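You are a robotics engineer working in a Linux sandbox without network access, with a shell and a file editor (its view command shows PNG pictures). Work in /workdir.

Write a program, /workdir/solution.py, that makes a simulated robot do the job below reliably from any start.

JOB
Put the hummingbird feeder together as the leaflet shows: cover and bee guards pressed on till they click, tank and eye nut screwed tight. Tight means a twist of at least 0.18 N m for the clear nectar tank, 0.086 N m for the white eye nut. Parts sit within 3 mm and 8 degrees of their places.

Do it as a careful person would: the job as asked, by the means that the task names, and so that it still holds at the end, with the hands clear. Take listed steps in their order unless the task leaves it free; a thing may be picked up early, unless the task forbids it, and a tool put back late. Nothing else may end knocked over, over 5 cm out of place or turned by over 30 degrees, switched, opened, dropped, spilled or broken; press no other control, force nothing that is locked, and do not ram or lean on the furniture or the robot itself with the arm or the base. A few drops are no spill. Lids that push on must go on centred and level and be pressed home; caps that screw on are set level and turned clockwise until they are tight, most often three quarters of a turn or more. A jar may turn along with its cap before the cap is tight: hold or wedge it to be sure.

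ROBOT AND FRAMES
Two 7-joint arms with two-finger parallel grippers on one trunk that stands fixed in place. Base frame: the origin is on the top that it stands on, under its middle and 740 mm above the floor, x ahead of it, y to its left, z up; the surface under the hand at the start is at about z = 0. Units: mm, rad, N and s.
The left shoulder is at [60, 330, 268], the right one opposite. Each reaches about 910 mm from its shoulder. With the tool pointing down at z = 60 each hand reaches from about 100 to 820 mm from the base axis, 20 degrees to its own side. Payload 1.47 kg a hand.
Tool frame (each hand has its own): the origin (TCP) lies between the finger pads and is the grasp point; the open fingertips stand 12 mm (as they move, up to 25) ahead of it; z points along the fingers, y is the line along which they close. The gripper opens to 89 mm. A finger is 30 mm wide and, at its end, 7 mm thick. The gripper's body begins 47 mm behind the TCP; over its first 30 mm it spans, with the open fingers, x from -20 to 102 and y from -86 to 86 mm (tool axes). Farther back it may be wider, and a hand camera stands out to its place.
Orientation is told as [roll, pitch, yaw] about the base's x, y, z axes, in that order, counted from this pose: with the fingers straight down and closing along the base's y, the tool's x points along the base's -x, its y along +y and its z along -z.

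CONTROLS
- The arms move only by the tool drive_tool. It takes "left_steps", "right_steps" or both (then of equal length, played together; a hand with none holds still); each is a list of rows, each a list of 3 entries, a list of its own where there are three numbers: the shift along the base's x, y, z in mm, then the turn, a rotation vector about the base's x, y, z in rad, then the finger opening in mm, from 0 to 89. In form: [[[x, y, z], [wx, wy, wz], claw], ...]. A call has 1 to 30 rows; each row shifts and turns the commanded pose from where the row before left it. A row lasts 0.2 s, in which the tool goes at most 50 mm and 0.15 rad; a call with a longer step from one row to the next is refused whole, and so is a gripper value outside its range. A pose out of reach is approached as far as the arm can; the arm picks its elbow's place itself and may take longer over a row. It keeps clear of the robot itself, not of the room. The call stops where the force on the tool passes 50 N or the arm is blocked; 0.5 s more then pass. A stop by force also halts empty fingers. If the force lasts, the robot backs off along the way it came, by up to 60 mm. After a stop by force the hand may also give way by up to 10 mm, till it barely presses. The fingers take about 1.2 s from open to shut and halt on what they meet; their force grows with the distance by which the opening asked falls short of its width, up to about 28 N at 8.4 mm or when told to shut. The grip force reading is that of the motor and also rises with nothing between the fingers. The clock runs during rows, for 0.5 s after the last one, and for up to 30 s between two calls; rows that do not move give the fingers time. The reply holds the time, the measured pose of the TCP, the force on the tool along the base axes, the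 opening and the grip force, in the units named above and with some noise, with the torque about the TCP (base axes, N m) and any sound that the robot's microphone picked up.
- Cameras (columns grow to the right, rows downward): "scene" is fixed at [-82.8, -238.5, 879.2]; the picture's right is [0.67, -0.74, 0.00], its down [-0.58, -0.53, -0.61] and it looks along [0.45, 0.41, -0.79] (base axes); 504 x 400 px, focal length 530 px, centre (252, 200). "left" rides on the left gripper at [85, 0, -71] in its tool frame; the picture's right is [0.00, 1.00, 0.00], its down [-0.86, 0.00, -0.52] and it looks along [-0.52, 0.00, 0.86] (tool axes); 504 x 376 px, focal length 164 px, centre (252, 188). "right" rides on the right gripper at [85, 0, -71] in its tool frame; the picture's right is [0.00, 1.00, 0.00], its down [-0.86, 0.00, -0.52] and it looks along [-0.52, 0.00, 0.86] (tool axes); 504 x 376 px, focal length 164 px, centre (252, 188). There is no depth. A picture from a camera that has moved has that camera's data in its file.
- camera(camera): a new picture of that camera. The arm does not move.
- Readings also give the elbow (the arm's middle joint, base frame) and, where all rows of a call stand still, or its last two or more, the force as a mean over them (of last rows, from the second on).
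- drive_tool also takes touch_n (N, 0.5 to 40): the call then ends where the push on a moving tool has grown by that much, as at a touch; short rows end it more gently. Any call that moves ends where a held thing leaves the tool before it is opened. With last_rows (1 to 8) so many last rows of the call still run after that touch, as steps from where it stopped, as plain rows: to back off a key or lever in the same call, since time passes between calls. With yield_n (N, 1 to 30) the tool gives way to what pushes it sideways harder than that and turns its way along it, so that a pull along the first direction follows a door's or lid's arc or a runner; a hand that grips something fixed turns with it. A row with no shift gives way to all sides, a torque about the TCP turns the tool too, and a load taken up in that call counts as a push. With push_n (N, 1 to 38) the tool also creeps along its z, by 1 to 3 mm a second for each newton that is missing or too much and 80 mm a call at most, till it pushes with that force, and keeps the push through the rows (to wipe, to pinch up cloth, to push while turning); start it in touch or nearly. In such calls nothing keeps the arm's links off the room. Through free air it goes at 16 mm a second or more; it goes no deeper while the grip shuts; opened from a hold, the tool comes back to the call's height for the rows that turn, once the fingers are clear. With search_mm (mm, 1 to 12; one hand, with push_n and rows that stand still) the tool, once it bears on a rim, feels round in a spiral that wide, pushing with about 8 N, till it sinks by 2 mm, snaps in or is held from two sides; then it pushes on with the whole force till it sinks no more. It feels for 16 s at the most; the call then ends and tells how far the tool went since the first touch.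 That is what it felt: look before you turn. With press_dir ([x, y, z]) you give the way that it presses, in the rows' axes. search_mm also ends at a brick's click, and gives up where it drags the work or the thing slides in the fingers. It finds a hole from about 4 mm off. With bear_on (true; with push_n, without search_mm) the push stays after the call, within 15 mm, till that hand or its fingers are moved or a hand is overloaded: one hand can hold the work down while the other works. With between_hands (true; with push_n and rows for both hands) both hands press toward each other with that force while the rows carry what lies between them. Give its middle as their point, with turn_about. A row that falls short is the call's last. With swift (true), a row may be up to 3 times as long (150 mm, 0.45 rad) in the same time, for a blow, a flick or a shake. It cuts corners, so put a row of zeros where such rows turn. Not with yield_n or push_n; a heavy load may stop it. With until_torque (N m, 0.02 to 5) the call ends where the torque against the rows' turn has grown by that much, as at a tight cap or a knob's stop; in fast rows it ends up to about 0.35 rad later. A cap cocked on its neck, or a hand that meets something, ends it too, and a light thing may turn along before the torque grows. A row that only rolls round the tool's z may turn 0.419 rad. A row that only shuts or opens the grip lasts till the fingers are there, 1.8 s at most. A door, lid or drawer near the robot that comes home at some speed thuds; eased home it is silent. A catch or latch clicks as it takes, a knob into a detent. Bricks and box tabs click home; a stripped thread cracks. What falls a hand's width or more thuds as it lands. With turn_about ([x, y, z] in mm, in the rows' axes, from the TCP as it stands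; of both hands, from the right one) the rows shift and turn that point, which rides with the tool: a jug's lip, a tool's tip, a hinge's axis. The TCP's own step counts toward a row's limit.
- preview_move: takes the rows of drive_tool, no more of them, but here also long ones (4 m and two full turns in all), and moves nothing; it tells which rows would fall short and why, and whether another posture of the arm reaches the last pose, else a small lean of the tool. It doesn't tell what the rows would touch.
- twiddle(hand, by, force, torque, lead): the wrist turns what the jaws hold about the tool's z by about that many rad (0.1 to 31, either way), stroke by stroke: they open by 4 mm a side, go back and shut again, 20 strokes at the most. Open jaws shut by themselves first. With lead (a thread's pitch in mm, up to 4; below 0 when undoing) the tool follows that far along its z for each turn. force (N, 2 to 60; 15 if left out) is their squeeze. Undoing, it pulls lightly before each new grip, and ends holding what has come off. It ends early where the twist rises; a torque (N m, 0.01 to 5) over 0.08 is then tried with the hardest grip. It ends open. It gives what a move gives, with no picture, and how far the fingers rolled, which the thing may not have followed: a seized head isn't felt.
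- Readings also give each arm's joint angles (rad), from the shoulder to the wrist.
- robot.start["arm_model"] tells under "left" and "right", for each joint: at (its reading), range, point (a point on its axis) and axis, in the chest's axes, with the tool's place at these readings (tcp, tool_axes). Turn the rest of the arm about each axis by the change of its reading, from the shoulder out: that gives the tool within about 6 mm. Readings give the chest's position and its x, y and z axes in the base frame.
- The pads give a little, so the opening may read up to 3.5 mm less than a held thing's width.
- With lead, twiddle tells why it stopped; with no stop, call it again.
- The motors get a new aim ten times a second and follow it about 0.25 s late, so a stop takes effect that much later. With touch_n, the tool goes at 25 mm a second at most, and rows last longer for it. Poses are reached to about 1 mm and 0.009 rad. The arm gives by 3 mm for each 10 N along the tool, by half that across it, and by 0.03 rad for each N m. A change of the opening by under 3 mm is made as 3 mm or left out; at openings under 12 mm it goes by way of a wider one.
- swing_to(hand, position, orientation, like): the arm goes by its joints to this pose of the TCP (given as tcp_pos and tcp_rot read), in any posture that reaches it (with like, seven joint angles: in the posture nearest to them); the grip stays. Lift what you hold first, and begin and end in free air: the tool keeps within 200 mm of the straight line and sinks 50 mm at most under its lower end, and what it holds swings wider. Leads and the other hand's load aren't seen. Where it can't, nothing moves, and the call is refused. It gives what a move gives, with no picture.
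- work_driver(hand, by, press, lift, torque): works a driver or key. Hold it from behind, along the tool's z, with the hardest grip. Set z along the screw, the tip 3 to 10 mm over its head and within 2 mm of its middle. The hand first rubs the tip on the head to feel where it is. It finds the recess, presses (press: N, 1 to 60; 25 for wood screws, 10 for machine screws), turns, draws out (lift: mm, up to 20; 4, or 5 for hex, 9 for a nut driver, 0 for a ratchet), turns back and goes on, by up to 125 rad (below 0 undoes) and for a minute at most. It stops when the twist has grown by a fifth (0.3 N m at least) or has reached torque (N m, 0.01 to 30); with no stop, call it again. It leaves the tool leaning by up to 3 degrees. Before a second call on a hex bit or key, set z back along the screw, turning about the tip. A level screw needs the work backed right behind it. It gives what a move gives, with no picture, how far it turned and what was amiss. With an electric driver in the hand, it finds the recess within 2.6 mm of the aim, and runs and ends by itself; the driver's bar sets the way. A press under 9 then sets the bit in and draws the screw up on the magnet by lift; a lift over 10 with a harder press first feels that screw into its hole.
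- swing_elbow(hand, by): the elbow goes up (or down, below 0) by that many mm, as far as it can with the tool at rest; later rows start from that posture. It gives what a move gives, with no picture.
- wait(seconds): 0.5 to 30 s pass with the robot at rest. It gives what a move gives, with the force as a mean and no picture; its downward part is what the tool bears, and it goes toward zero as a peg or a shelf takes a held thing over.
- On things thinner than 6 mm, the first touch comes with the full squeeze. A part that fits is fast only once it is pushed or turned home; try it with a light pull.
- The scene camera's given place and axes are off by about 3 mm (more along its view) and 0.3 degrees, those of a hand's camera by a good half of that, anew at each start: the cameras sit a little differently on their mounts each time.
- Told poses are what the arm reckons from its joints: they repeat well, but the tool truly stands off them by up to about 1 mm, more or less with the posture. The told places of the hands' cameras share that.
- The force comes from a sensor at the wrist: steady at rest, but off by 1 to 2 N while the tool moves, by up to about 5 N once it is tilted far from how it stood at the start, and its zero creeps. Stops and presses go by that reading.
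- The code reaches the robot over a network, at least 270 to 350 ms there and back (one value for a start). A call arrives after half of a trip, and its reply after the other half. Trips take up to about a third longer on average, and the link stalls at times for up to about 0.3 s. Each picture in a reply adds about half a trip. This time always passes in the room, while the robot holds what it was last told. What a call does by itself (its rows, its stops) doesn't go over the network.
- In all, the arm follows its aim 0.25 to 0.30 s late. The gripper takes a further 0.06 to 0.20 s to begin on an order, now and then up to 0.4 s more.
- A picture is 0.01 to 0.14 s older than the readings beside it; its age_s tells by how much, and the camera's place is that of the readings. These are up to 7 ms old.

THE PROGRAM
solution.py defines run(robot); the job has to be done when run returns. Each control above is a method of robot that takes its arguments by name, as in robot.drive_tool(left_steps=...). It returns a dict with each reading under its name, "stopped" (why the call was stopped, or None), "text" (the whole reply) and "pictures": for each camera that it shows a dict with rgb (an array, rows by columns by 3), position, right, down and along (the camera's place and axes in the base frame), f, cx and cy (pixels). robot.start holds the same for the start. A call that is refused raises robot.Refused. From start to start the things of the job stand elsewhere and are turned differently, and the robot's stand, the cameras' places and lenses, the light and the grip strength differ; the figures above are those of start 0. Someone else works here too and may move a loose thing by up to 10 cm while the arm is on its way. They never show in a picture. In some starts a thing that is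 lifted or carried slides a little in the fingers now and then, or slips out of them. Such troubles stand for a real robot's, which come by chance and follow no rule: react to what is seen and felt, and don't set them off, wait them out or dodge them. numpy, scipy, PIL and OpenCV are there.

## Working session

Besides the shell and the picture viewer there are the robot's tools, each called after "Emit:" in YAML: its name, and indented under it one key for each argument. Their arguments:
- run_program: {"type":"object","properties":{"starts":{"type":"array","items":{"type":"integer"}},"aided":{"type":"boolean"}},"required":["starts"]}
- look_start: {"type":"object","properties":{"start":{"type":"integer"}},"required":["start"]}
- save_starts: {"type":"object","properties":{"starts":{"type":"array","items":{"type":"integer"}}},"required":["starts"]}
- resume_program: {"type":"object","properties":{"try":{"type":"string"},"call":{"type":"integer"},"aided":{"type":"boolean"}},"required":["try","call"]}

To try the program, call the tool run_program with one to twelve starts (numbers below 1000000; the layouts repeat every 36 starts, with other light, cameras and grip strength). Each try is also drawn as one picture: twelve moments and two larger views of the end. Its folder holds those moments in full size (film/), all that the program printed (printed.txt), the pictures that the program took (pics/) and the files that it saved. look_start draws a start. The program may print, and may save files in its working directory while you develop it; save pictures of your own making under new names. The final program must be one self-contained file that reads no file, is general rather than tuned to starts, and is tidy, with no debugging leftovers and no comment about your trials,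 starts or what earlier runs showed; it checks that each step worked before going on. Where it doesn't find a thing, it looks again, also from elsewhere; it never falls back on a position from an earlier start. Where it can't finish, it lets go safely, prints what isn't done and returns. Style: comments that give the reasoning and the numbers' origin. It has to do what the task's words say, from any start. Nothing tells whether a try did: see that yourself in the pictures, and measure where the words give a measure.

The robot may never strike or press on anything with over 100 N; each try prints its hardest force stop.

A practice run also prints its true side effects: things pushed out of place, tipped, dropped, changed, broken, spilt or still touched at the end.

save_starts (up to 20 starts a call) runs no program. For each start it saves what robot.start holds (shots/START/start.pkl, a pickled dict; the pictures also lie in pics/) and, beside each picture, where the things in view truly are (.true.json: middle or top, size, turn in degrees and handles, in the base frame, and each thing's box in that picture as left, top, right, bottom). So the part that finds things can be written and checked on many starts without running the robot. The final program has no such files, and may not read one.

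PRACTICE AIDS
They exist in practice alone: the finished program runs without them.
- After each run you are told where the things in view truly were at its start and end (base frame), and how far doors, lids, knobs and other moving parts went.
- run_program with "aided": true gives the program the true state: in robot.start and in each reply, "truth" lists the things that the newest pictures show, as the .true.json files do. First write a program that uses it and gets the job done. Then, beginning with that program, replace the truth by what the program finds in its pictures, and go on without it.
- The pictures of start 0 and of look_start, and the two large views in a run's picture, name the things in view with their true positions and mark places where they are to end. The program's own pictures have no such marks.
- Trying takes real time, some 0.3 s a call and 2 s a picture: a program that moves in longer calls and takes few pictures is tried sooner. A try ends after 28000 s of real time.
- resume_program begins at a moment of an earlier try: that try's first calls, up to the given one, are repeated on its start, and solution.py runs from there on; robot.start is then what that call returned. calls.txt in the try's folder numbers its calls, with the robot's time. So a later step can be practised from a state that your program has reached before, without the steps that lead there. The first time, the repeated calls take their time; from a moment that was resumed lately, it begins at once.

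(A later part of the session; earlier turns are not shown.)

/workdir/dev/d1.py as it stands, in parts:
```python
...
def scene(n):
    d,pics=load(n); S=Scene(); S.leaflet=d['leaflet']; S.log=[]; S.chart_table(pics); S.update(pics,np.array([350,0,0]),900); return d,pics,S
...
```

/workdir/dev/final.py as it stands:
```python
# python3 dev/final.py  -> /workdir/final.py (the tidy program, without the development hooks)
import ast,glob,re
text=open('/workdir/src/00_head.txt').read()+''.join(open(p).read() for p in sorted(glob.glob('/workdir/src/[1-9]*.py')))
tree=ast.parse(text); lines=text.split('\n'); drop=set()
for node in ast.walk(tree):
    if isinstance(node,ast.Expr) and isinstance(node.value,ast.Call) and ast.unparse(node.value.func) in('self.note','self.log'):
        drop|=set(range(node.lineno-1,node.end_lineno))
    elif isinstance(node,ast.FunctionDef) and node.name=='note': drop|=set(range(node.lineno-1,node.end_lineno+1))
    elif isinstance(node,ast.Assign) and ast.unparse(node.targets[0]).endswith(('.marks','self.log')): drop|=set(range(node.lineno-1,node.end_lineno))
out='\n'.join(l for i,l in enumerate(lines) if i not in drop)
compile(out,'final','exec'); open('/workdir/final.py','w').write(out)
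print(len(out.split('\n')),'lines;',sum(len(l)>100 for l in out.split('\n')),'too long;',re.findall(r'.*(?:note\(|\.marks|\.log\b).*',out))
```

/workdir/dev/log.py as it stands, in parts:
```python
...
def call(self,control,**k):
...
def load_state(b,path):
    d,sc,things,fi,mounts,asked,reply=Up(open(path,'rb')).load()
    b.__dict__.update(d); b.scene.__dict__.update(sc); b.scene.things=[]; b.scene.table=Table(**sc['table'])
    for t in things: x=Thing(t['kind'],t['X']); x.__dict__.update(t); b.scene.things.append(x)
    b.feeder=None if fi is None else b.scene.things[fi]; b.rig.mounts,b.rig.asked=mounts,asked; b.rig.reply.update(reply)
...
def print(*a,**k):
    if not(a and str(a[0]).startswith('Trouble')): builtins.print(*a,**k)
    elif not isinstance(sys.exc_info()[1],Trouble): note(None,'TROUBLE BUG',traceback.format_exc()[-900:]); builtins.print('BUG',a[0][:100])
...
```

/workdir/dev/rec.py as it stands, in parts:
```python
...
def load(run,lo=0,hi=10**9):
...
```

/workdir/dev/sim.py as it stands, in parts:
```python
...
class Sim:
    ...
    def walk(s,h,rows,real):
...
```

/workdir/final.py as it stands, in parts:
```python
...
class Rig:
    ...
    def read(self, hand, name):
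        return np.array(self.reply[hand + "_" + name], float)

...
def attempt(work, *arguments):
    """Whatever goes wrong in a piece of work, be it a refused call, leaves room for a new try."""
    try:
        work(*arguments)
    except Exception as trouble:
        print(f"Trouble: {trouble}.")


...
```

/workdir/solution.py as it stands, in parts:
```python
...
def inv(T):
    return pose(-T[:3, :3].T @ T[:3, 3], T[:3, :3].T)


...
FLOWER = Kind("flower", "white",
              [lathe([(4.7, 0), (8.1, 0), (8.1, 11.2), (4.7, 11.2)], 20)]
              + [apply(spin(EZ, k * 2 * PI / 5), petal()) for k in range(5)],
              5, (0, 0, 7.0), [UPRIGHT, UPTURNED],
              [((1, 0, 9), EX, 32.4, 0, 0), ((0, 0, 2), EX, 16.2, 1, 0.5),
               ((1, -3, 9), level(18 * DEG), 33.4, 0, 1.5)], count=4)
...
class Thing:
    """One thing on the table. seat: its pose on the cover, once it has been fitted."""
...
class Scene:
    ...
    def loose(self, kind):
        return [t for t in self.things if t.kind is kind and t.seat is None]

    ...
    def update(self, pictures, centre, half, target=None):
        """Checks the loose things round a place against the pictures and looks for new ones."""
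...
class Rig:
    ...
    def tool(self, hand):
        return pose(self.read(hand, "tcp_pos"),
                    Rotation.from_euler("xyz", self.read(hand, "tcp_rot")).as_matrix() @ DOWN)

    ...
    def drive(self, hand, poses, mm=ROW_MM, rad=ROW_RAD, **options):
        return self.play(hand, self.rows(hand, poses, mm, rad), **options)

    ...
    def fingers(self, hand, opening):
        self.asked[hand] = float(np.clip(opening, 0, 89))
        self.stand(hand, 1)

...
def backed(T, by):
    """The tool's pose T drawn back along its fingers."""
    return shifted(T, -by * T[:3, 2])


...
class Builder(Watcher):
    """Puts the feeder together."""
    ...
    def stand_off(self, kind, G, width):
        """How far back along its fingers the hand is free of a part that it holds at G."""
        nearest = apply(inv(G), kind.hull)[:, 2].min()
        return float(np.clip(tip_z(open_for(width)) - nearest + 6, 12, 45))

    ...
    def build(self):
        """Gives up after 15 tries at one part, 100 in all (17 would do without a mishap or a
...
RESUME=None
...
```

```bash
cd /workdir && awk -F'[# ]' '$2>=762 && $2<=992' runs/058_start79/notes.txt | cut -c1-170 | grep -v "feeder cov"; sed -n 254,309p src/80_job.py
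```

```text
#762 1258s seated bee guard 0.97 0.73
#762 1259s ===== tank try 1
#762 1261s plan tank [466.8 581.   26.9] yaw -33.6 tilt 90.0 left Spot cost 2.16 w 54.0 lean 45>45 to [300. 120.   0.]
#770 1273s inspect tank True [468.7 583.4  26. ] yaw -113.4 tilt 88.6  19
#770 1273s plan tank [468.7 583.4  26. ] yaw -113.4 tilt 88.6 left Spot cost 1.95 w 54.0 lean 51>38 to [380. 120.   0.]
#791 1300s held tank [-5.06 -1.47  7.84] [0.08 4.04 0.47] moved 6.67 found 0.59 0.62
#796 1309s ===== tank try 2
#796 1310s plan tank [380.1 120.1   5.5] yaw 150.2 tilt 0.1 right Seat cost 1.33 w 54.0 lean 0>0 to [449. -59.  28.]
#803 1322s inspect tank True [380.9 118.3   0. ] yaw 0.0 tilt 0.0  19
#803 1322s plan tank [380.9 118.3   0. ] yaw 0.0 tilt 0.0 right Seat cost 1.13 w 54.0 lean 0>0 to [449. -59.  28.]
#819 1340s held tank [2.87 0.02 1.66] [-0.38 -0.28  0.18] moved 3.74 found 0.40 0.72
#819 1340s SLIP
#825 1352s held tank [-0.84  0.29 -0.54] [-0.15 -0.75  0.03] moved 1.32 found 0.56 0.65
#831 1362s ===== tank try 3
#831 1362s plan tank [ 439.8 -319.8   -1.5] yaw 0.0 tilt 0.1 right Seat cost 1.13 w 54.0 lean 0>0 to [449. -59.  28.]
#836 1366s inspect tank True [ 437.6 -320.6    0. ] yaw 0.0 tilt 0.0  19
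#836 1367s plan tank [ 437.6 -320.6    0. ] yaw 0.0 tilt 0.0 right Seat cost 1.13 w 54.0 lean 0>0 to [449. -59.  28.]
#847 1383s held tank [ 2.59 -0.48  2.01] [ 0.24 -0.23  0.02] moved 3.76 found 0.43 0.78
#847 1383s SLIP
#853 1396s held tank [-0.33  0.46 -1.04] [-0.03 -0.62 -0.02] moved 1.25 found 0.60 0.70
#859 1407s ===== tank try 4
#859 1407s plan tank [ 420.7 -419.4   -2. ] yaw 165.0 tilt 0.4 right Seat cost 1.13 w 54.0 lean 0>0 to [449. -59.  28.]
#864 1411s inspect tank True [ 418.5 -419.8    0. ] yaw 0.0 tilt 0.0  19
#864 1411s plan tank [ 418.5 -419.8    0. ] yaw 0.0 tilt 0.0 right Seat cost 1.13 w 54.0 lean 0>0 to [449. -59.  28.]
#876 1429s held tank [ 2.69 -1.02  2.12] [ 1.07 -1.   -0.18] moved 4.08 found 0.34 0.65
#876 1429s SLIP
#883 1442s held tank [-1.47  0.76 -0.69] [-0.14 -0.26  0.1 ] moved 2.06 found 0.47 0.66
#893 1456s ===== tank try 5
#893 1456s plan tank [ 440.4 -320.2   -2. ] yaw -0.2 tilt 0.1 right Seat cost 1.13 w 54.0 lean 0>0 to [449. -59.  28.]
#898 1461s inspect tank True [ 438.  -321.6    0. ] yaw 0.0 tilt 0.0  19
#898 1461s plan tank [ 438.  -321.6    0. ] yaw 0.0 tilt 0.0 right Seat cost 1.13 w 54.0 lean 0>0 to [449. -59.  28.]
#914 1482s held tank [ 2.53 -0.58  1.83] [-0.31 -0.58  0.09] moved 3.55 found 0.44 0.74
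#914 1482s SLIP
#920 1493s held tank [-0.55  0.44 -0.6 ] [-0.35 -0.51  0.06] moved 1.16 found 0.53 0.59
#927 1506s ===== tank try 6
#927 1506s plan tank [ 439.9 -320.4   -2.1] yaw 0.2 tilt 0.2 right Seat cost 1.13 w 54.0 lean 0>0 to [449. -59.  28.]
#932 1510s inspect tank True [ 437.8 -321.7    0. ] yaw 0.0 tilt 0.0  19
#932 1510s plan tank [ 437.8 -321.7    0. ] yaw 0.0 tilt 0.0 right Seat cost 1.13 w 54.0 lean 0>0 to [449. -59.  28.]
#943 1526s held tank [ 2.59 -0.42  1.36] [ 0.51 -0.37  0.39] moved 3.31 found 0.41 0.74
#943 1526s SLIP
#952 1547s touch tank [ 0.04 -0.31  8.95]
#955 1572s twist 0.02 4.54 False [452.5 -60.8 159.3] [ 1.5 -0.6  5.6]
#956 1577s pull 1.90
#963 1615s twist 0.04 9.09 False [452.1 -60.1 156.3] [ 0.2 -1.6  5.9]
#970 1642s twist -0.02 12.38 True [453.  -59.4 156.4] [ 0.7 -1.2 -0.1]
#972 1651s tighten 0.11 16.20 [ 2.6  2.3 -0.2] [-2.3 -2.7 17.3]
#974 1658s tighten 0.14 16.20 [ 2.8  0.8 -0.3] [ 3.1  0.5 14.8]
#976 1668s tighten 0.14 16.20 [ 1.4 -1.5 -0.5] [ 3.6 -2.1 16.2]
#978 1675s tighten 0.22 18.36 [ 1.2 -1.2 -0.6] [ 2.3 -4.2 18.3]
#980 1682s tighten 0.21 18.36 [-0.1  0.1 -0.8] [ 1.8 -3.8 18.8]
#982 1690s tighten 0.27 20.52 [-0.2  0.2 -0.9] [ 1.2 -2.8 20.5]
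#984 1697s tighten 0.28 20.52 [-0.2  0.2 -0.9] [ 0.9 -0.9 19.9]
#992 1714s seated tank 0.79 0.84
#992 1714s ===== rain hat try 1
#992 1714s plan rain hat [469.8 237.2   0.2] yaw 1.8 tilt 0.2 right Seat cost 0.55 w 24.0 lean 7>8 to [453. -58. 136.]
            if (self.visit(hand, backed(T, 30))
                    and rig.in_reach(hand, rig.rows(hand, [T, shifted(T, way)]))):
                rig.settle_at(hand, backed(T, 30))
                if not rig.drive(hand, [T], mm=4, touch_n=4):
                    rig.drive(hand, [shifted(T, way)], mm=4, touch_n=5)
                    rig.play(hand, rig.slide(hand, -5 * unit(way), 1))
                rig.drive(hand, [backed(rig.tool(hand), 30)], mm=10)
                self.note("PUSH", thing.kind.name, hand, T, way)
                thing.range = np.inf
                return self.look_round(thing.middle + 0.7 * way)
        raise Trouble(f"there is no way to take the {thing.kind.name}")

    def stand_off(self, kind, G, width):
        """How far back along its fingers the hand is free of a part that it holds at G."""
        nearest = apply(inv(G), kind.hull)[:, 2].min()
        return float(np.clip(tip_z(open_for(width)) - nearest + 6, 12, 45))

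    def take(self, thing, plan):
        rig, hand, kind = self.rig, plan.hand, thing.kind
        rig.fingers(hand, open_for(plan.width))
        before = backed(plan.pick, self.stand_off(kind, plan.G, plan.width))
        if not (self.visit(hand, before)
                and rig.in_reach(hand, rig.rows(hand, [plan.pick, plan.lifted]))):
            self.barred.append(plan.pick)
            raise Trouble(f"the {hand} hand can't get at the {kind.name}")
        rig.settle_at(hand, before)
        for near in self.scene.things:      # from here on it and its neighbours may be disturbed
            if distance_to(near, thing.middle) < kind.radius:
                near.range = np.inf
        stopped = rig.drive(hand, [plan.pick], mm=4, touch_n=5)
        if not stopped:
            rig.settle_at(hand, plan.pick, 0.6)
            rig.fingers(hand, 0)
        if stopped or not -4 < rig.opening(hand) - plan.width < 2:
            self.barred.append(plan.pick)
            rig.fingers(hand, open_for(plan.width))
            rig.drive(hand, [before])
            raise Trouble(f"the grip on the {kind.name} failed")
        # The pads centre the part and square it up; what is left of the hand's error stays.
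        off = (inv(plan.pick) @ rig.tool(hand))[:3, 3]
        self.load = Load(hand, kind, plan.G @ pose(off * (1, 0, 1)), plan.width, thing.X)
        for gone in self.scene.loose(kind) if kind.count == 1 else [thing]:
            self.scene.things.remove(gone)      # a second one of its kind was a mistake
        self.move(hand, [plan.lifted], mm=11)

    def let_go(self):
        """Opens the fingers a little and draws them back; gives the part as it was left."""
        rig, load, self.load = self.rig, self.load, None
        thing = Thing(load.kind, rig.tool(load.hand) @ inv(load.G))
        thing.moved = True
        self.scene.things.append(thing)
        rig.fingers(load.hand, open_for(load.width))
        back = backed(rig.tool(load.hand), self.stand_off(load.kind, load.G, load.width))
        rig.drive(load.hand, [back], mm=15)
        return thing
```

```bash
cd /workdir && grep -n "def open_for" -A6 src/*.py; grep -n "def tip_z" -A8 src/*.py; grep -n "def finger_boxes" -A22 src/*.py; grep -n "def hand_boxes" -A8 src/*.py; dev/l.sh 058_start79 484 492 170; sed -n 336,400p src/60_plan.py
```

```text
src/60_plan.py:204:def open_for(width):
src/60_plan.py-205-    """The opening that leaves 6 mm on each side of a part."""
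src/60_plan.py-206-    return min(89.0, width + 12)
src/60_plan.py-207-
src/60_plan.py-208-
src/60_plan.py-209-class Grasps:
src/60_plan.py-210-    """All ways to hold one kind of part: each grip, from each side in steps of 7.5 degrees, at
src/30_robot.py:14:def tip_z(opening):
src/30_robot.py-15-    """How far the fingertips stand ahead of the TCP: each swings on a 55 mm parallel link."""
src/30_robot.py-16-    return 12 + math.sqrt(55 ** 2 - (35.5 - (89 - opening) / 2) ** 2) - 42
src/30_robot.py-17-
src/30_robot.py-18-
src/30_robot.py-19-# Boxes (x0, x1, y0, y1, z0, z1) measured with the other hand's camera. In the tool frame: the
src/30_robot.py-20-# palm, the body, the wrist, the cable box, the camera and its stalk.
src/30_robot.py-21-HAND_BOXES = np.array([(-27, 31, -51, 51, -80, -47), (-37, 37, -51, 51, -150, -80),
src/30_robot.py-22-                       (-42, 42, -42, 42, -290, -150), (-60, -30, -18, 18, -122, -78),
src/30_robot.py:29:def finger_boxes(opening, shut_to=None):
src/30_robot.py-30-    """The boxes of both fingers; with shut_to, all that they sweep while they shut that far."""
src/30_robot.py-31-    inner = opening if shut_to is None else shut_to
src/30_robot.py-32-    tips = [tip_z(o) for o in np.linspace(inner, opening, 4)]
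src/30_robot.py-33-    one = FINGER_BOXES + (0, 0, inner / 2, opening / 2, min(tips), max(tips))
src/30_robot.py-34-    return np.r_[one, one[:, [0, 1, 3, 2, 4, 5]] * (1, 1, -1, -1, 1, 1)]
src/30_robot.py-35-
src/30_robot.py-36-
src/30_robot.py-37-def hand_boxes(opening, shut_to=None):
src/30_robot.py-38-    return np.r_[finger_boxes(opening, shut_to), HAND_BOXES]
src/30_robot.py-39-
src/30_robot.py-40-
src/30_robot.py-41-def box_corners(boxes):
src/30_robot.py-42-    return np.concatenate([boxes[:, c] for c in itertools.product((0, 1), (2, 3), (4, 5))])
src/30_robot.py-43-
src/30_robot.py-44-
src/30_robot.py-45-def box_distances(boxes, points):
src/30_robot.py-46-    """The distance of each point (columns) from each box (rows); below 0 inside it."""
src/30_robot.py-47-    p, b = points.T.astype(np.float32), boxes.astype(np.float32)[..., None]
src/30_robot.py-48-    x, y, z = (np.maximum(b[:, 2 * k] - p[k], p[k] - b[:, 2 * k + 1]) for k in range(3))
src/30_robot.py-49-    inside = np.minimum(np.maximum(np.maximum(x, y), z), 0)
src/30_robot.py-50-    return np.sqrt(np.maximum(x, 0) ** 2 + np.maximum(y, 0) ** 2 + np.maximum(z, 0) ** 2) + inside
src/30_robot.py-51-
src/30_robot.py:37:def hand_boxes(opening, shut_to=None):
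src/30_robot.py-38-    return np.r_[finger_boxes(opening, shut_to), HAND_BOXES]
src/30_robot.py-39-
src/30_robot.py-40-
src/30_robot.py-41-def box_corners(boxes):
src/30_robot.py-42-    return np.concatenate([boxes[:, c] for c in itertools.product((0, 1), (2, 3), (4, 5))])
src/30_robot.py-43-
src/30_robot.py-44-
src/30_robot.py-45-def box_distances(boxes, points):
484 dri r 9  p [507.2, -312.2, 64.7] r [-0.    1.01  1.31] F [-0.2, 0.3, -0.5] Tz 0.04 op 15.2 sw -1 q7 2.616 
485 dri r 13 {'touch_n': 4} p [507.0, -310.7, 39.9] r [0.   1.01 1.31] F [-0.3, 0.5, -0.5] Tz 0.05 op 15.2 sw -1 q7 2.641 
486 dri r 1  p [507.1, -310.6, 40.2] r [0.   1.01 1.31] F [-0.4, 0.5, -0.5] Tz 0.06 op 15.2 sw -1 q7 2.641 
487 dri r 1  p [508.1, -311.5, 40.1] r [0.   1.01 1.3 ] F [-0.4, 0.7, -0.7] Tz 0.06 op 15.2 sw -1 q7 2.639 
488 dri r 1  p [508.4, -311.4, 40.1] r [0.   1.01 1.31] F [-0.4, 0.3, -0.6] Tz 0.05 op 15.2 sw -1 q7 2.639 
489 dri r 1  p [507.3, -310.9, 40.1] r [0.   1.01 1.31] F [-0.5, 0.1, -0.6] Tz 0.06 op 15.2 sw -1 q7 2.641 
490 dri r 9 {'touch_n': 3} p [507.5, -310.9, 27.3] r [0.   1.01 1.31] F [-0.7, 0.1, -0.7] Tz 0.08 op 15.2 sw -1 q7 2.651 
491 dri r 1  p [507.6, -310.9, 27.4] r [0.   1.01 1.31] F [-0.5, 0.2, -0.4] Tz 0.05 op 27.9 sw -1 q7 2.651 
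492 dri r 1  p [509.8, -299.3, 35.5] r [0.   1.01 1.31] F [-0.3, 0.3, -0.2] Tz 0.04 op 27.9 sw -1 q7 2.644 
#492 817s ===== flower try 5
#492 825s plan flower [ 501.2 -334.3   25.4] yaw 165.0 tilt 84.5 right Spot cost 2.76 w 32.4 lean 39>45 to [ 500. -340.    0.]
        self.reached, self.checks = {}, 0

    def arm_cost(self, poses):
        """The cost of the postures for poses, kept for others within a few mm and degrees."""
        key = np.round(np.array(poses)[:, :3, 1:] * (15, 15, 1 / 25)).astype(int).tobytes()
        if key not in self.reached:
            cost = 0.0
            for T in poses:
                q = self.arm.posture(T)
                if q is None:
                    cost = np.inf
                    break
                # Near a joint's end, stretched, or with a straight wrist, it moves less surely.
                cost = max(cost, 0.1 * (q[6] / 2.9) ** 2 + 0.8 * (q[6] / 2.9) ** 10
                           + 4 * max(0, q[3] - 2.9) + 2 * max(0, 1.1 - q[3])
                           + 2 * abs(q[4]) * max(0, 0.5 - abs(q[5])))
            self.reached[key] = cost
        return self.reached[key]

    def hand_cost(self, poses, width):
        """The cost of narrow gaps at these poses."""
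        self.checks += 1
        cost = 0.0
        for T in poses:
            gap = self.room.hand_gap(T, open_for(width), width)
            arm_gap = self.room.arm_gap(T, open_for(width)) if gap >= self.least else 0
            if arm_gap < 3:
                return np.inf
            cost = max(cost, 0.12 * (4 - gap), 0.07 * (25 - arm_gap))
        return cost

    def pick_cost(self, T, width):
        """The cost of the gaps when a part is taken at T, and the pose to which it is lifted:
        straight up, or back along the fingers where something overhangs them."""
        cost = self.hand_cost([T], width)
        for more, lifted in ((0, shifted(T, LIFT * EZ)),
                             (0.3, backed(T, LIFT / math.cos(lean_of(T))))):
            more += self.hand_cost([lifted], width) if cost < np.inf else np.inf
            if more < np.inf:
                return max(cost, more), lifted
        return np.inf, None

    def pushes(self, X, way):
        """(Cost, tool pose) for the ways to push the part at X that way with the shut fingertips,
        best first. They stand behind it, 2 mm over the table, so that they will meet its middle."""
        ahead, boxes = unit(way), hand_boxes(0)
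        cloud, middle = apply(X, self.kind.cloud), apply(X, self.kind.weight_at)
        left, line = np.cross(EZ, ahead), middle + np.outer(np.arange(-20, 21, 2), ahead)
        stances = itertools.product((0, 0.3, -0.3, 0.6, -0.6, 0.85, -0.85), (0, 0.4, -0.4),
                                    (0, 6, -6, 12, -12), range(4))
        for cost, aside, along, off, k in sorted((a * a + b * b + (c / 15) ** 2, a, b, c, k)
                                                 for a, b, c, k in stances):
            R = rot(aside * ahead) @ rot(along * left) @ down(heading(way) + k * PI / 2)
            T = backed(pose(middle + off * left, R), tip_z(0) - 6)
            T[2, 3] += 2 - lowest(T, boxes)
            if box_distances(boxes, apply(inv(T), line)).min() > 1 or self.arm_cost([T]) > 1:
                continue
            while box_distances(boxes, apply(inv(T), cloud)).min() < 4:
                T = shifted(T, -3 * ahead)
            poses = [shifted(T, way * n / 3) for n in range(4)]
            poses += [backed(T, 30), backed(poses[-1], 30)]
            if (all(self.room.hand_gap(P, 0) > self.least for P in poses)
                    and all(self.room.arm_gap(P, 0) > 3 for P in poses)):
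                yield cost, T
```

```bash
cd /workdir && cat > dev/r2.py <<'E'
class Done(BaseException): pass
def run(robot):
    start=pickle.load(open(RESUME.rsplit('/',1)[0]+'/record.pkl','rb'))
    robot.start.update({k:v for k,v in start.items() if k not in robot.start})
    b=Builder(robot); B_.append(b); load_state(b,RESUME); b.tries-=1
    flips=[0]
    def let_go(self):
        rig, load, self.load = self.rig, self.load, None
        thing = Thing(load.kind, rig.tool(load.hand) @ inv(load.G)); thing.moved = True
        self.scene.things.append(thing)
        rig.call("camera",camera=load.hand)
        rig.fingers(load.hand, WIDE)
        rig.call("camera",camera=load.hand)
        back = backed(rig.tool(load.hand), self.stand_off(load.kind, load.G, load.width))
        rig.drive(load.hand, [back], mm=15)
        rig.call("camera",camera=load.hand)
        flips[0]+=1; print('let go',thing.X[:3,3].round(1)); 
        return thing
    Builder.let_go=let_go
    ins=Builder.inspect
    def inspect(self,hand,thing,like=None):
        ins(self,hand,thing,like)
        if flips[0]:
            t=self.scene.loose(FLOWER); print('flowers',[(x.X[:3,3].round(0).tolist(),round(float(x.X[2,2]),1)) for x in t])
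            if flips[0]>=FLIPS or any(x.X[2,2]>.9 for x in t): raise Done()
    Builder.inspect=inspect
    try: b.build()
    except Done: pass
E
cat > mk2.sh <<'E'
#!/bin/sh
cd /workdir && (cat src/[1-8]*.py dev/log.py; echo "RESUME='/workdir/$1'"; echo "$2"; cat dev/r2.py) > solution.py && python3 -m py_compile solution.py
E
chmod +x mk2.sh; ./mk2.sh runs/058_start79/state_457.pkl "WIDE=28.2;FLIPS=1"; grep -n "^ *45[5-9]\b" runs/058_start79/calls.txt | cut -c1-150
```

```text
455:455 818.9 s drive_tool
456:456 820.4 s drive_tool
457:457 821.8 s drive_tool
458:458 830.0 s preview_move
459:459 836.0 s drive_tool
```

Emit:
resume_program:
  try: "058_start79"
  call: 457

```text
start 79: the program ran to its end; ended at 901 s after 43 calls; force stops 0; side effects: none; picture: runs/059_start79/film.png
truly, at the start (base frame, mm): feeder basin middle [456.0, -62.0, 12.0], turned 121.0 degrees; green perch middle [206.0, -88.0, 8.0], turned -10.0 degrees; white feeder flower middle [330.0, -402.0, 6.0], turned 44.0 degrees; green perch middle [541.0, -402.0, 8.0], turned -34.0 degrees; white feeder flower middle [550.0, -490.0, 6.0], turned 114.0 degrees; green perch middle [412.0, -344.0, 8.0], turned 14.0 degrees; white feeder flower middle [467.0, -214.0, 6.0], turned 88.0 degrees; green perch middle [379.0, -293.0, 8.0], turned -106.0 degrees; white feeder flower middle [413.0, -446.0, 6.0], turned -164.0 degrees; red rain hat middle [471.0, 236.0, 15.0], turned -101.0 degrees; green ant moat middle [252.0, 479.0, 11.0], turned 66.0 degrees; feeder cover middle [248.0, 231.0, 16.0], turned 106.0 degrees; yellow bee guard middle [392.0, 105.0, 8.0], turned -159.0 degrees; yellow bee guard middle [314.0, 3.0, 8.0], turned -173.0 degrees; yellow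 bee guard middle [156.0, -274.0, 8.0], turned 176.0 degrees; yellow bee guard middle [260.0, -110.0, 8.0], turned 64.0 degrees
truly, at the end (base frame, mm): feeder basin middle [450.0, -62.0, 12.0], turned 121.0 degrees; green perch middle [449.0, -152.0, 29.0], turned -90.0 degrees; white feeder flower middle [449.0, -107.0, 34.0], turned 126.0 degrees; green perch middle [540.0, -62.0, 29.0], turned 0.0 degrees; white feeder flower middle [485.0, -369.0, 6.0], turned -173.0 degrees; green perch middle [360.0, -62.0, 29.0], turned 180.0 degrees; white feeder flower middle [496.0, -60.0, 34.0], turned 71.0 degrees; green perch middle [450.0, 29.0, 29.0], turned 90.0 degrees; white feeder flower middle [402.0, -62.0, 34.0], turned 180.0 degrees; red rain hat middle [471.0, 236.0, 15.0], turned -101.0 degrees; green ant moat middle [252.0, 479.0, 11.0], turned 66.0 degrees; feeder cover middle [450.0, -62.0, 32.0], turned 90.0 degrees; yellow bee guard middle [392.0, 105.0, 8.0], turned -159.0 degrees; yellow bee guard middle [314.0, 3.0, 8.0], turned -173.0 degrees; yellow bee guard middle [156.0, -274.0, 8.0], turned 176.0 degrees; yellow bee guard middle [260.0, -110.0, 8.0], turned 64.0 degrees
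let go [ 500.2 -334.7   26.5]
flowers [([485.0, -370.0, 11.0], -1.0)]
```

```bash
cd /workdir && cat > dev/flip.py <<'E'
import cv2,numpy as np,sys,glob,re
rows=[]
for run in sys.argv[1:]:
    fs=sorted(glob.glob(f'/workdir/runs/{run}/pics/*_right.png'),key=lambda f:int(re.findall(r'(\d+)_right',f)[0]))[-5:-2]
    rows.append(np.hstack([cv2.resize(cv2.imread(f)[120:290,172:332],None,fx=2.5,fy=2.5,interpolation=cv2.INTER_CUBIC) for f in fs]))
cv2.imwrite('/workdir/v/a.png',np.vstack(rows))
E
python3 dev/flip.py 059_start79; tail -12 runs/059_start79/log.txt | cut -c1-160
```

```text
35 cam r 
36 dri r 1  p [500.2, -298.5, 36.2] r [-0.    1.01  1.57] F [-0.5, 0.4, -0.8] Tz 0.04 op 27.5 sw -17 q7 2.489 
37 cam r 
#37 558s ===== flower try 5
#37 565s plan flower [ 500.2 -334.7   26.5] yaw -0.2 tilt 84.4 right Spot cost 2.75 w 32.4 lean 39>45 to [ 500. -340.    0.]
38 pre r 
39 dri r 20  p [499.7, -301.7, 82.3] r [-0.01 -0.69  1.57] F [1.9, -1.8, -0.3] Tz 0.17 op 88.9 sw -6 q7 0.703 
40 cam r 
41 pre r 
42 dri r 3  p [499.9, -385.6, 82.4] r [ 0.01 -0.69  1.57] F [1.8, -1.9, -0.2] Tz 0.17 op 88.9 sw -9 q7 0.627 
43 cam r 
#43 575s inspect flower True [ 485.3 -369.7   11.3] yaw 43.3 tilt 179.1  19
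```

View /workdir/v/a.png

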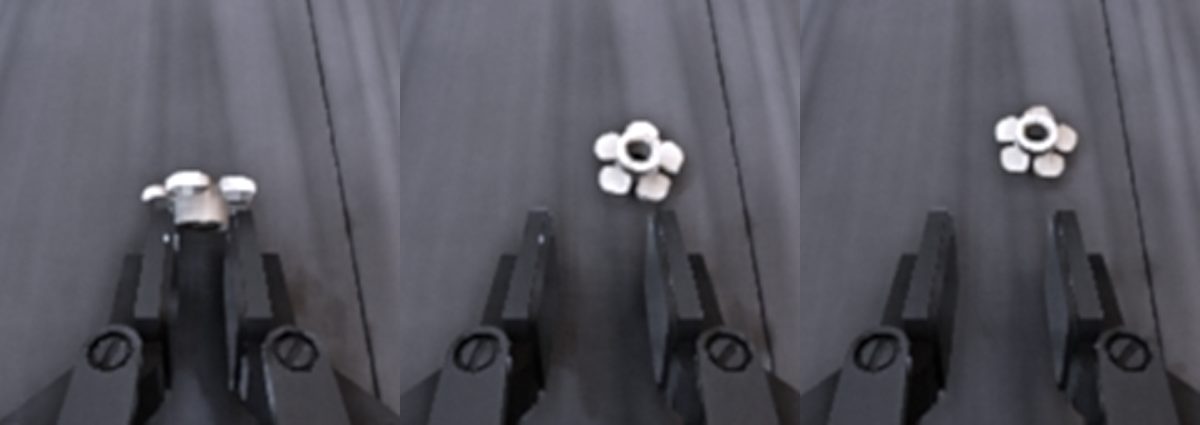

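```bash
cd /workdir && cat > dev/r2.py <<'E'
def run(robot):
    start=pickle.load(open(RESUME.rsplit('/',1)[0]+'/record.pkl','rb'))
    robot.start.update({k:v for k,v in start.items() if k not in robot.start})
    b=Builder(robot); B_.append(b); load_state(b,RESUME); b.tries-=1; b.blocked=BLOCKED
    for _ in range(N): b.tries+=1; attempt(b.go_on)
E
./mk2.sh runs/058_start81/state_753.pkl "BLOCKED=1;N=2"
```

```text
(no output)
```

Emit:
resume_program:
  try: "058_start81"
  call: 753

```text
start 81: the program ran to its end; ended at 1647 s after 169 calls; force stops 0; side effects: none; picture: runs/060_start81/film.png
truly, at the start (base frame, mm): feeder basin middle [381.0, -9.0, 12.0], turned 180.0 degrees; green perch middle [388.0, -244.0, 8.0], turned 33.0 degrees; white feeder flower middle [406.0, -160.0, 6.0], turned 109.0 degrees; green perch middle [393.0, -385.0, 8.0], turned -147.0 degrees; white feeder flower middle [616.0, -275.0, 6.0], turned -130.0 degrees; green perch middle [518.0, -39.0, 8.0], turned 59.0 degrees; green perch middle [313.0, -274.0, 13.0], turned -111.0 degrees; white feeder flower middle [562.0, -337.0, 6.0], turned 102.0 degrees; red rain hat middle [470.0, 236.0, 15.0], turned -107.0 degrees; green ant moat middle [358.0, 410.0, 11.0], turned -78.0 degrees; feeder cover middle [282.0, 208.0, 16.0], turned -90.0 degrees; yellow bee guard middle [584.0, -418.0, 8.0], turned -70.0 degrees; yellow bee guard middle [450.0, -230.0, 8.0], turned -86.0 degrees; yellow bee guard middle [333.0, -117.0, 8.0], turned -148.0 degrees; yellow bee guard middle [345.0, -195.0, 8.0], turned 175.0 degrees; clear nectar tank middle [266.0, 452.0, 27.0], turned 23.0 degrees
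truly, at the end (base frame, mm): feeder basin middle [389.0, -11.0, 12.0], turned 155.0 degrees; white feeder flower middle [435.0, -14.0, 34.0], turned 67.0 degrees; green perch middle [299.0, -3.0, 29.0], turned 175.0 degrees; white feeder flower middle [342.0, -7.0, 34.0], turned 176.0 degrees; green perch middle [479.0, -19.0, 29.0], turned -5.0 degrees; green perch middle [381.0, -101.0, 29.0], turned -95.0 degrees; white feeder flower middle [383.0, -57.0, 34.0], turned -167.0 degrees; red rain hat middle [389.0, -11.0, 151.0], turned -159.0 degrees; green ant moat middle [389.0, -11.0, 177.0], turned -159.0 degrees; feeder cover middle [389.0, -11.0, 32.0], turned -95.0 degrees; yellow bee guard middle [385.0, -57.0, 47.0], turned 9.0 degrees; yellow bee guard middle [435.0, -15.0, 47.0], turned -177.0 degrees; yellow bee guard middle [343.0, -7.0, 47.0], turned 175.0 degrees; clear nectar tank middle [389.0, -11.0, 114.0], turned -107.0 degrees; white eye nut middle [389.0, -11.0, 209.0], turned -138.0 degrees; leaflet middle [674.0, 58.0, 133.0], turned -91.0 degrees
The eye nut is screwed on with 0.13 N m.
```

```bash
cd /workdir && head -9 runs/060_start81/log.txt | cut -c1-200; python3 dev/final.py && cp final.py solution.py; head -c 1500 solution.py; grep -n "note\|NOTE" solution.py | head
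```

```text
#0 1052s ===== eye nut try 3
#0 1059s plan eye nut [418.6 230.2  13.6] yaw 119.9 tilt 103.2 right Spot cost 4.76 w 29.4 lean 28>58 to [474. 222.   3.]
1 swi r 0 {'by': 400} p [339.0, 187.8, 72.1] r [ 0.    0.89 -2.62] F [1.0, 0.0, 1.0] Tz 0.06 op 40.7 sw -15 q7 -0.384 ['right hand out of reach, approached as far as the arm can: row 1', 'stops so far
2 pre r 
3 dri r 15  p [320.8, 155.2, 440.0] r [ 0.    0.   -2.62] F [0.4, -0.1, 0.6] Tz 0.0 op 40.7 sw -48 q7 0.269 ['stops so far: 1']
4 swi r 0 {'by': 400} p [320.9, 155.0, 440.1] r [ 0.    0.   -2.62] F [0.4, -0.3, 0.8] Tz 0.01 op 40.7 sw -26 q7 0.391 ['right hand out of reach, approached as far as the arm can: row 1', 'stops so fa
5 swi r 0 {'position': [440.1, -330.0, 440.0], 'orientation': [0.0, 0.0, 3.141592653589793], 'like': [-4.440892098500626e-14, -0.2619701262197906, 3.5083047578154947e-14, 1.6995655228313735, 9.2222398
6 pre r 
7 dri r 30  p [444.8, 245.6, 317.7] r [-0.   -0.5   0.53] F [0.5, -0.4, 1.2] Tz 0.04 op 40.7 sw 15 q7 -2.334 ['stops so far: 1']
3044 lines; 0 too long; ['            r, g, b = cv2.split(np.log(rgb / table))', '            return r - g, g - b, b * max(1.0, 0.55 / math.log(261 / table[2]))']
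"""Puts the hummingbird feeder together in the leaflet's order: cover, perches, flowers, bee
guards, tank, rain hat, ant moat, eye nut.

The hand cameras chart the table, and models of the parts are fitted to the pictures. Each part
is measured again from close by just before it is taken, and again in the hand. One that lies the
wrong way, or out of reach of the hand at the feeder, is first set down better. Holes are found by
touch, clicks by ear, and the twist of the screwed parts is read from the wrist's sensor. After
each part a look checks its seat; what has slipped, fallen or been moved is looked for anew.

The parts' and the robot's sizes were measured in pictures. Costs only rank the choices: about
1 for an easy grasp, 3.5 for taking a part once more.
"""

import copy
import itertools
import math
import re

import cv2
import numpy as np
from scipy.spatial import ConvexHull, cKDTree
from scipy.spatial.transform import Rotation

# ======================================================================================
# Geometry. A pose is a 4 x 4 matrix; lengths are in mm and angles in rad.
# ======================================================================================

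PI = math.pi
DEG = PI / 180
EX, EY, EZ = np.eye(3)
DOWN = np.diag([-1.0, 1.0, -1.0])       # the tool's axes at roll = pitch = yaw = 0


def norm(v):
    return float(np.linalg.norm(v))


def unit(v):
    v = np.asarray(v, float)
    return v / max(norm(v), 1e-12)


def rot(w):
    """The matrix o
```

```bash
cd /workdir && cat dev/final.py; python3 -m pyflakes solution.py 2>&1 | head; grep -n -i -E "open\(|pickle|truth|debug|todo|\btrial|\bstarts\b|earlier|\bruns?\b|practice|layout|time\.|os\." solution.py; python3 - <<'E'
import ast,re,collections
s=open('/workdir/solution.py').read(); t=ast.parse(s)
names=collections.Counter(re.findall(r'[A-Za-z_]\w*',s))
for n in ast.walk(t):
    if isinstance(n,(ast.FunctionDef,ast.ClassDef)) and names[n.name]<2: print('unused',n.name)
    if isinstance(n,ast.Name) and isinstance(n.ctx,ast.Store) and names[n.id]<2: print('unused var',n.id,n.lineno)
    if isinstance(n,ast.Attribute) and isinstance(n.ctx,ast.Store) and names[n.attr]<2: print('unused attr',n.attr,n.lineno)
    if isinstance(n,ast.FunctionDef):
        used={x.id for x in ast.walk(n) if isinstance(x,ast.Name) and isinstance(x.ctx,ast.Load)}
        for x in ast.walk(n):
            if isinstance(x,ast.Name) and isinstance(x.ctx,ast.Store) and x.id not in used and x.id!='_': print('local unused',n.name,x.id,x.lineno)
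        for a in n.args.args:
            if a.arg not in used and a.arg!='self': print('arg unused',n.name,a.arg)
E
```

```text
# python3 dev/final.py  -> /workdir/final.py (the tidy program, without the development hooks)
import ast,glob,re
text=open('/workdir/src/00_head.txt').read()+''.join(open(p).read() for p in sorted(glob.glob('/workdir/src/[1-9]*.py')))
tree=ast.parse(text); lines=text.split('\n'); drop=set()
for node in ast.walk(tree):
    if isinstance(node,ast.Expr) and isinstance(node.value,ast.Call) and ast.unparse(node.value.func) in('self.note','self.log'):
        drop|=set(range(node.lineno-1,node.end_lineno))
    elif isinstance(node,ast.FunctionDef) and node.name=='note': drop|=set(range(node.lineno-1,node.end_lineno+1))
    elif isinstance(node,ast.Assign) and ast.unparse(node.targets[0]).endswith(('.marks','self.log')): drop|=set(range(node.lineno-1,node.end_lineno))
out='\n'.join(l for i,l in enumerate(lines) if i not in drop)
compile(out,'final','exec'); open('/workdir/final.py','w').write(out)
print(len(out.split('\n')),'lines;',sum(len(l)>100 for l in out.split('\n')),'too long;',re.findall(r'.*(?:note\(|\.marks|\.log\b).*',out))
python3.13: No module named pyflakes
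162:            # Each edge runs counter-clockwise round the first of its two faces.
818:    run = np.cumsum(length)
819:    at = np.arange(0.5, run[-1], max(1.5, run[-1] / 600))
820:    k = np.searchsorted(run, at)
821:    t = ((run[k] - at) / length[k])[:, None]
1386:        """Runs rows; gives the reason if they were stopped."""
2850:                zeros.append(self.regrip(place))
3022:        detour), or when the arms have run into things thrice."""
3039:def run(robot):
local unused match total 946
local unused match total 951
arg unused options G
arg unused options width
```

```bash
cd /workdir && cat src/45_scene.py | grep -v "self.note" | sed -n 1,289p
```

```text
# ======================================================================================
# What lies where
# ======================================================================================

ON_TABLE = (5, 5, 1.0, 0.01, 0.01, 0.3)     # how far a lying thing may be off its guessed pose
ANY_WAY = (5, 5, 5, 0.3, 0.3, 0.3)          # the same for one that is propped up on another
BELIEVED, CLEAR = 0.3, 0.5                  # ratings: it is there; its pose is beyond doubt
CLOSE = 280.0                               # a camera this near tells how a small part lies
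SMALL = 35.0                                # a part within this radius may lie propped up
TABLE_MIDDLE = np.array([350.0, 0, 0])      # of what the two arms reach
PROBES = np.array([(1, 0, 0), (-1, 0, 0), (0, 1, 0), (0, -1, 0), (0, 0, 0.5)])
ALL_WAYS = [unit(d) for d in itertools.product((-1, 0, 1), repeat=3) if any(d)]


class Chart:
    """A square of the table from above; each place is taken mostly from the nearest picture."""

    def __init__(self, pictures, leaflet, centre, half, cell, z=10.0):
        self.pictures, self.cell = pictures, cell
        ticks = np.arange(-half, half, cell)
        x, y = np.meshgrid(centre[0] + ticks, centre[1] + ticks)
        self.places = np.stack([x, y, np.full(x.shape, z)], -1)
        self.pixels = [p.project(self.places).astype(np.float32) for p in pictures]
        self.weights = [sample(p.open_view(leaflet), uv)
                        * (500 / np.linalg.norm(self.places - p.eye, axis=-1)) ** 4
                        for p, uv in zip(pictures, self.pixels)]

    def of(self, image):
        """The chart of image(picture). Where no picture is within about a metre it fades to 0."""
        layers = zip(self.pictures, self.pixels, self.weights)
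        return (sum(sample(image(p), uv) * weight for p, uv, weight in layers)
                / np.maximum(sum(self.weights), 0.1))

    def patches(self, mask):
        """The connected patches of a mask, each as the places that it covers."""
        count, labels = cv2.connectedComponents(mask.astype(np.uint8))
        places, labels = self.places[labels > 0], labels[labels > 0]
        return [places[labels == k] for k in range(1, count)]


class Scene:
    """The things on the table, kept up to date from the pictures."""

    def __init__(self):
        self.things, self.leaflet = [], None
        self.table = None
        self.hints = []             # (colour, place) of patches that no thing accounts for

    def loose(self, kind):
        return [t for t in self.things if t.kind is kind and t.seat is None]

    def missing(self):
        have = [t.kind for t in self.things]
        have += [BASIN, COVER] * have.count(BOWL)
        return [kind for kind in KINDS if have.count(kind) < kind.count]

    def chart_table(self, pictures):
        """The leaflet stands square on the table. From the place before it, the table goes on in
        each direction till there is a row with hardly any grey in it."""
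        X = pose(TABLE_MIDDLE) if self.leaflet is None else self.leaflet @ pose((-250, 0, 0))
        for _ in range(2):      # the second time the pictures know which grey is the table's
            chart = Chart(pictures, self.leaflet, X[:3, 3], 1200, 10.0)
            grey = chart.of(lambda p: p.share("table")) > 0.6
            xy = apply(inv(X), chart.places)[..., :2]
            # Parts and the arms' feet can cover two thirds of a short row, and half of a long one.
            low, high = np.array([-350.0, -250]), np.array([450.0, 250])
            for k, least in ((1, 0.15), (0, 0.33)):
                band = (xy[..., 1 - k] > low[1 - k]) & (xy[..., 1 - k] < high[1 - k])
                rows = np.round(xy[..., k][band] / 12).astype(int) + 150
                share = np.bincount(rows, grey[band], 301) / (np.bincount(rows, None, 301) + 1)
                bare = np.nonzero(share < least)[0] - 150
                low[k], high[k] = 12 * (bare[bare < 0].max() + 1), 12 * (bare[bare >= 0].min() - 1)
            self.table = Table(X, low, high)
            for picture in pictures:
                picture.table = self.table
                picture.cache = {key: v for key, v in picture.cache.items() if key[0] == "open"}

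    def on_table(self, place, margin):
        """Whether a place is that far from the table's edge and from the leaflet."""
        if self.table.inside(place) < margin:
            return False
        if self.leaflet is not None:
            x, y, _ = apply(inv(self.leaflet), place)
            if x > 15 - margin and abs(y) < 205 + margin:
                return False
        return True

    def views(self, points, pictures, others):
        """The nearest pictures in which most of the points are in plain sight."""
        out, middle = [], points.mean(0)
        for picture in sorted(pictures, key=lambda p: norm(p.eye - middle)):
            distance = norm(picture.eye - middle)
            if len(out) == 3 or (len(out) == 2 and distance > 1.5 * norm(out[0].eye - middle)):
                break
            seen = sample(picture.open_view(self.leaflet), picture.project(points)[None])[0] > 0.5
            for t in others:
                off_line = segment_distances(picture.eye, middle, t.middle[None])[0]
                if t.middle[2] > middle[2] + 15 and off_line < t.kind.radius:
                    seen &= picture.depth(t.kind.mesh, t.X, points - picture.eye) > 0.9
            if seen.mean() > 0.5:
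                out.append(picture)
        return out

    def masks(self, kind, near, pictures, others):
        """Each picture with the pixels that show neither the robot nor another known thing."""
        out = []
        for picture in pictures:
            mask = picture.open_view(self.leaflet)
            for t in others:
                if norm(t.middle - near) < t.kind.radius + kind.radius + 60:
                    shown = 1 if t.kind.colour == kind.colour else picture.share(t.kind.colour)
                    mask = mask * (1 - picture.silhouette([t], 0) * shown)
            out.append((picture, mask))
        return out

    def overlap(self, thing, pictures, reach):
        """How well a known thing's outline lies on its colour, within reach of its place."""
        others = [t for t in self.things if t is not thing]
        masks = self.masks(thing.kind, thing.middle, pictures, others)
        return match(thing.kind, [thing.X], thing.middle, reach, masks)[0][0]

    def rate(self, kind, X, pictures, others, spread=ON_TABLE):
        """Fits a pose and rates it, 0 to 1, by its overlap with its colour and the edges found."""
        X, found = fit(kind, X, pictures, spread, (3, 2, 1.5), others=others)
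        thing = Thing(kind, X)
        masks = self.masks(kind, thing.middle, pictures, others)
        overlap = match(kind, [X], thing.middle, 0, masks)[0][0]
        thing.rating = found * overlap
        thing.range = min(norm(p.eye - thing.middle) for p in pictures)
        low = apply(X, kind.hull)[:, 2].min()
        if abs(low) < 4:        # heights are seen less exactly than that; it lies on the table
            thing.X = shifted(X, -low * EZ)
        if low > 2.5 and spread is ON_TABLE:        # it can hardly float, so it may lie otherwise
            thing.rating -= 0.05
        if kind.radius < SMALL:     # it may lean on the bar, but can't reach into it or the table
            cloud = apply(thing.X, kind.cloud)
            gaps = [cloud[:, 2]] + [box_distances(BAR.box, apply(inv(t.X), cloud))[0]
                                    for t in others if t.kind is BAR]
            thing.rating -= (np.min(gaps, 0) < -3).mean()
        if kind.bore:       # its outline is much the same either way up, and it is seldom upturned
            errors = np.array([shading_error(kind, X, picture) for picture in pictures])
            thing.rating -= 0.4 * np.maximum(errors - 0.2, 0).mean() + 0.1 * (X[2, 2] < -0.5)
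        return thing

    def best_of(self, kind, guesses, near, reach, pictures, others, spread=ON_TABLE):
        """Fits the best matching guess for each way of lying, and the next best others that
        differ from those; gives their ratings."""
        ranked = match(kind, guesses, near, reach, self.masks(kind, near, pictures, others))
        good = [X for score, X in ranked if score >= max(0.25, 0.8 * ranked[0][0])]
        tried = list({kind.lie_of(X)[0]: X for X in good[::-1]}.values())
        for X in good:
            if len(tried) < 4 and all(kind.turn_between(X, Y) > 0.4 for Y in tried):
                tried.append(X)
        return [self.rate(kind, X, pictures, others, spread) for X in tried]

    def identify(self, kind, near, reach, pictures, others):
        """The thing of that kind that explains the pictures best within reach of a point."""
        guesses = guesses_for(kind, near)
        near = apply(guesses[-1], kind.middle)
        views = self.views(near + 0.5 * kind.radius * PROBES, pictures, others)
        if not views:
            return None
        found = self.best_of(kind, guesses, near, reach, views, others)
        if (kind.radius < SMALL and len(views) > 1 and norm(views[0].eye - near) < CLOSE
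                and all(t.rating < CLEAR for t in found)):
            found += self.propped_up(kind, near, reach, views, others)
        # From afar, where they can't be told apart, the usual way of lying is the likelier.
        return max(found, default=None,
                   key=lambda t: t.rating + 0.1 * (t.range > CLOSE and kind.lie_of(t.X)[0] == 0))

    def standing_tank(self, near, pictures):
        """A standing tank is so tall that its patch on the chart lies far from its foot, which is
        where charts at several heights agree. It stands on the table, or 5 mm up in the block."""
        charts = [Chart(pictures, self.leaflet, near, 200, 4.0, z) for z in (40, 75, 110)]
        white = np.min([chart.of(lambda p: p.share("white")) for chart in charts], 0)
        x, y, _ = charts[0].places.reshape(-1, 3)[cv2.blur(white, (9, 9)).argmax()]
        X = pose((x, y, 3))
        near = apply(X, TANK.middle)
        views = self.views(near + 0.5 * TANK.radius * PROBES, pictures, self.things)
        spread = (5, 5, 3, 0.02, 0.02, 0.01)
        return self.best_of(TANK, [X], near, 20, views, self.things, spread) if views else []

    def stand_tank(self):
        """Its foot is hard to see, so a standing tank is taken to stand straight on what it is on.
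        Each degree of false tilt in the grip would put its mouth 2 mm beside the collar's bore."""
        for tank in self.loose(TANK):
            if tank.X[2, 2] > 0.99 and tank.X[2, 3] < 10:
                held = any(norm((t.middle - tank.middle)[:2]) < 20 for t in self.loose(BLOCK))
                tank.X = pose(np.r_[tank.middle[:2], 5 * held])

    def propped_up(self, kind, near, reach, views, others):
        """Tries all ways of lying, at the height where the views' patches of colour coincide."""
        best, masks = (0.0, near), self.masks(kind, near, views, others)
        images = [p.share(kind.colour) * mask for p, mask in masks]
        for z in np.arange(6, 60, 3.0):
            chart = Chart(views, self.leaflet, near, kind.radius + 15, 1.5, z)
            both = np.min([sample(image, uv) for image, uv in zip(images, chart.pixels)], 0)
            if both.sum() > best[0]:
                best = (both.sum(), np.tensordot(both, chart.places, 2) / both.sum())
        if best[0] < 20:
            return []
        guesses = [shifted(X, best[1] - apply(X, kind.middle))
                   for X in guesses_for(kind, near, kind.lies + ALL_WAYS)]
        found = self.best_of(kind, guesses, best[1], min(reach, 10), views, others, ANY_WAY)
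        for _ in range(2):      # the guesses lie 45 degrees apart, more than one fit makes up for
            found += [self.rate(kind, t.X, views, others, ANY_WAY)
                      for t in sorted(found, key=lambda t: t.rating)[-3:]]
        for thing in found:
            thing.rating -= 0.05        # more freedom fits a little better in any case
        return found

    def confirm(self, thing, pictures, anew=False):
        """Measures a known thing again where the pictures allow; forgets one that is gone."""
        kind, others = thing.kind, [t for t in self.things if t is not thing]
        views = self.views(thing.middle + 0.5 * kind.radius * PROBES, pictures, others)
        if not views:
            return
        distance = norm(views[0].eye - thing.middle)
        if not anew and (len(views) < 2 or distance > 0.8 * thing.range):
            if distance > 450 or self.overlap(thing, views, 3) > 0.25:
                return
        lying = kind.lie_of(thing.X)[1] < 0.1
        found = [self.rate(kind, thing.X, views, others, ON_TABLE if lying else ANY_WAY)]
        if anew or thing.range > CLOSE or found[0].rating < max(CLEAR, 0.85 * thing.rating):
            found.append(self.identify(kind, thing.middle, 10, views, others))
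        best = max((t for t in found if t is not None), key=lambda t: t.rating)
        if best.rating < BELIEVED:
            self.things.remove(thing)
        else:
            thing.X, thing.rating, thing.range = best.X, best.rating, best.range

    def seeds(self, colour, chart):
        """(Middle, radius) of the patches of a colour that no known thing accounts for."""
        known = [t for t in self.things if t.kind.colour == colour or "wood" == colour
                 or (t.kind.colour, colour) == ("wood", "white")]
        mask = chart.of(lambda p: p.share(colour) * (1 - p.silhouette(known, 2))) > 0.35
        mask = cv2.morphologyEx(mask.astype(np.uint8), cv2.MORPH_CLOSE, np.ones((3, 3), np.uint8))
        least = 0.3 * min(kind.radius for kind in KINDS if kind.colour == colour)
        seeds = [(patch.mean(0), chart.cell * math.sqrt(len(patch) / PI))
                 for patch in chart.patches(mask)]
        return [(near, size) for near, size in seeds
                if least < size < 130 and self.on_table(near, 12)]

    def search(self, colour, chart):
        """Adds the things that the patches of one colour show; gives how many."""
        found, before = [], len(self.things)
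        for near, size in self.seeds(colour, chart):
            self.hints.append((colour, near))
            found += [self.identify(kind, near, 6 + size, chart.pictures, self.things)
                      for kind in KINDS
                      if kind.colour == colour and 0.2 * kind.radius < size < 2 * kind.radius + 3]
            if colour in ("white", "wood") and size > 12 and TANK in self.missing():
                found += self.standing_tank(near, chart.pictures)
        # Parts in the feeder are no loose ones, even where it has turned unseen.
        seated = [t for t in self.things if t.seat is not None]
        found = [t for t in found
                 if t is not None and sum(s.kind is t.kind for s in seated) < t.kind.count
                 and all(norm((s.middle - t.middle)[:2]) > 15 for s in seated if s.kind is t.kind)]

        def belief(thing):      # one too many of a kind needs better proof
            return thing.rating - 0.2 * (thing.kind not in self.missing())

        while found and belief(max(found, key=belief)) > BELIEVED:
            best = max(found, key=belief)
            self.things.append(best)
            found = [t for t in found if norm((t.middle - best.middle)[:2])
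                     > 0.5 * (t.kind.radius + best.kind.radius)]
        return len(self.things) - before

    def update(self, pictures, centre, half, target=None):
        """Checks the loose things round a place against the pictures and looks for new ones."""
        for thing in sorted(self.things, key=lambda t: (t.kind is not BAR, t is not target)):
            if (thing.seat is None and thing.kind is not BOWL
                    and norm((thing.middle - centre)[:2]) < half + thing.kind.radius):
                self.confirm(thing, pictures, thing is target)
        chart = Chart(pictures, self.leaflet, centre, half, 1.5 if half < 300 else 3.0)
        for _ in range(3):      # things that touch make one patch and come to light in turn
            self.hints = []
            colours = "wood", "red", "white", "green", "yellow"
            if not sum(self.search(colour, chart) for colour in colours):
                break
        for kind in KINDS:      # where there are too many, the barely believed ones are false
            doubtful = sorted(self.loose(kind), key=lambda t: t.rating)
            for thing in doubtful[:max(0, sum(t.kind is kind for t in self.things) - kind.count)]:
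                if thing.rating < BELIEVED + 0.1 and not thing.moved:
                    self.things.remove(thing)
        self.stand_tank()
```

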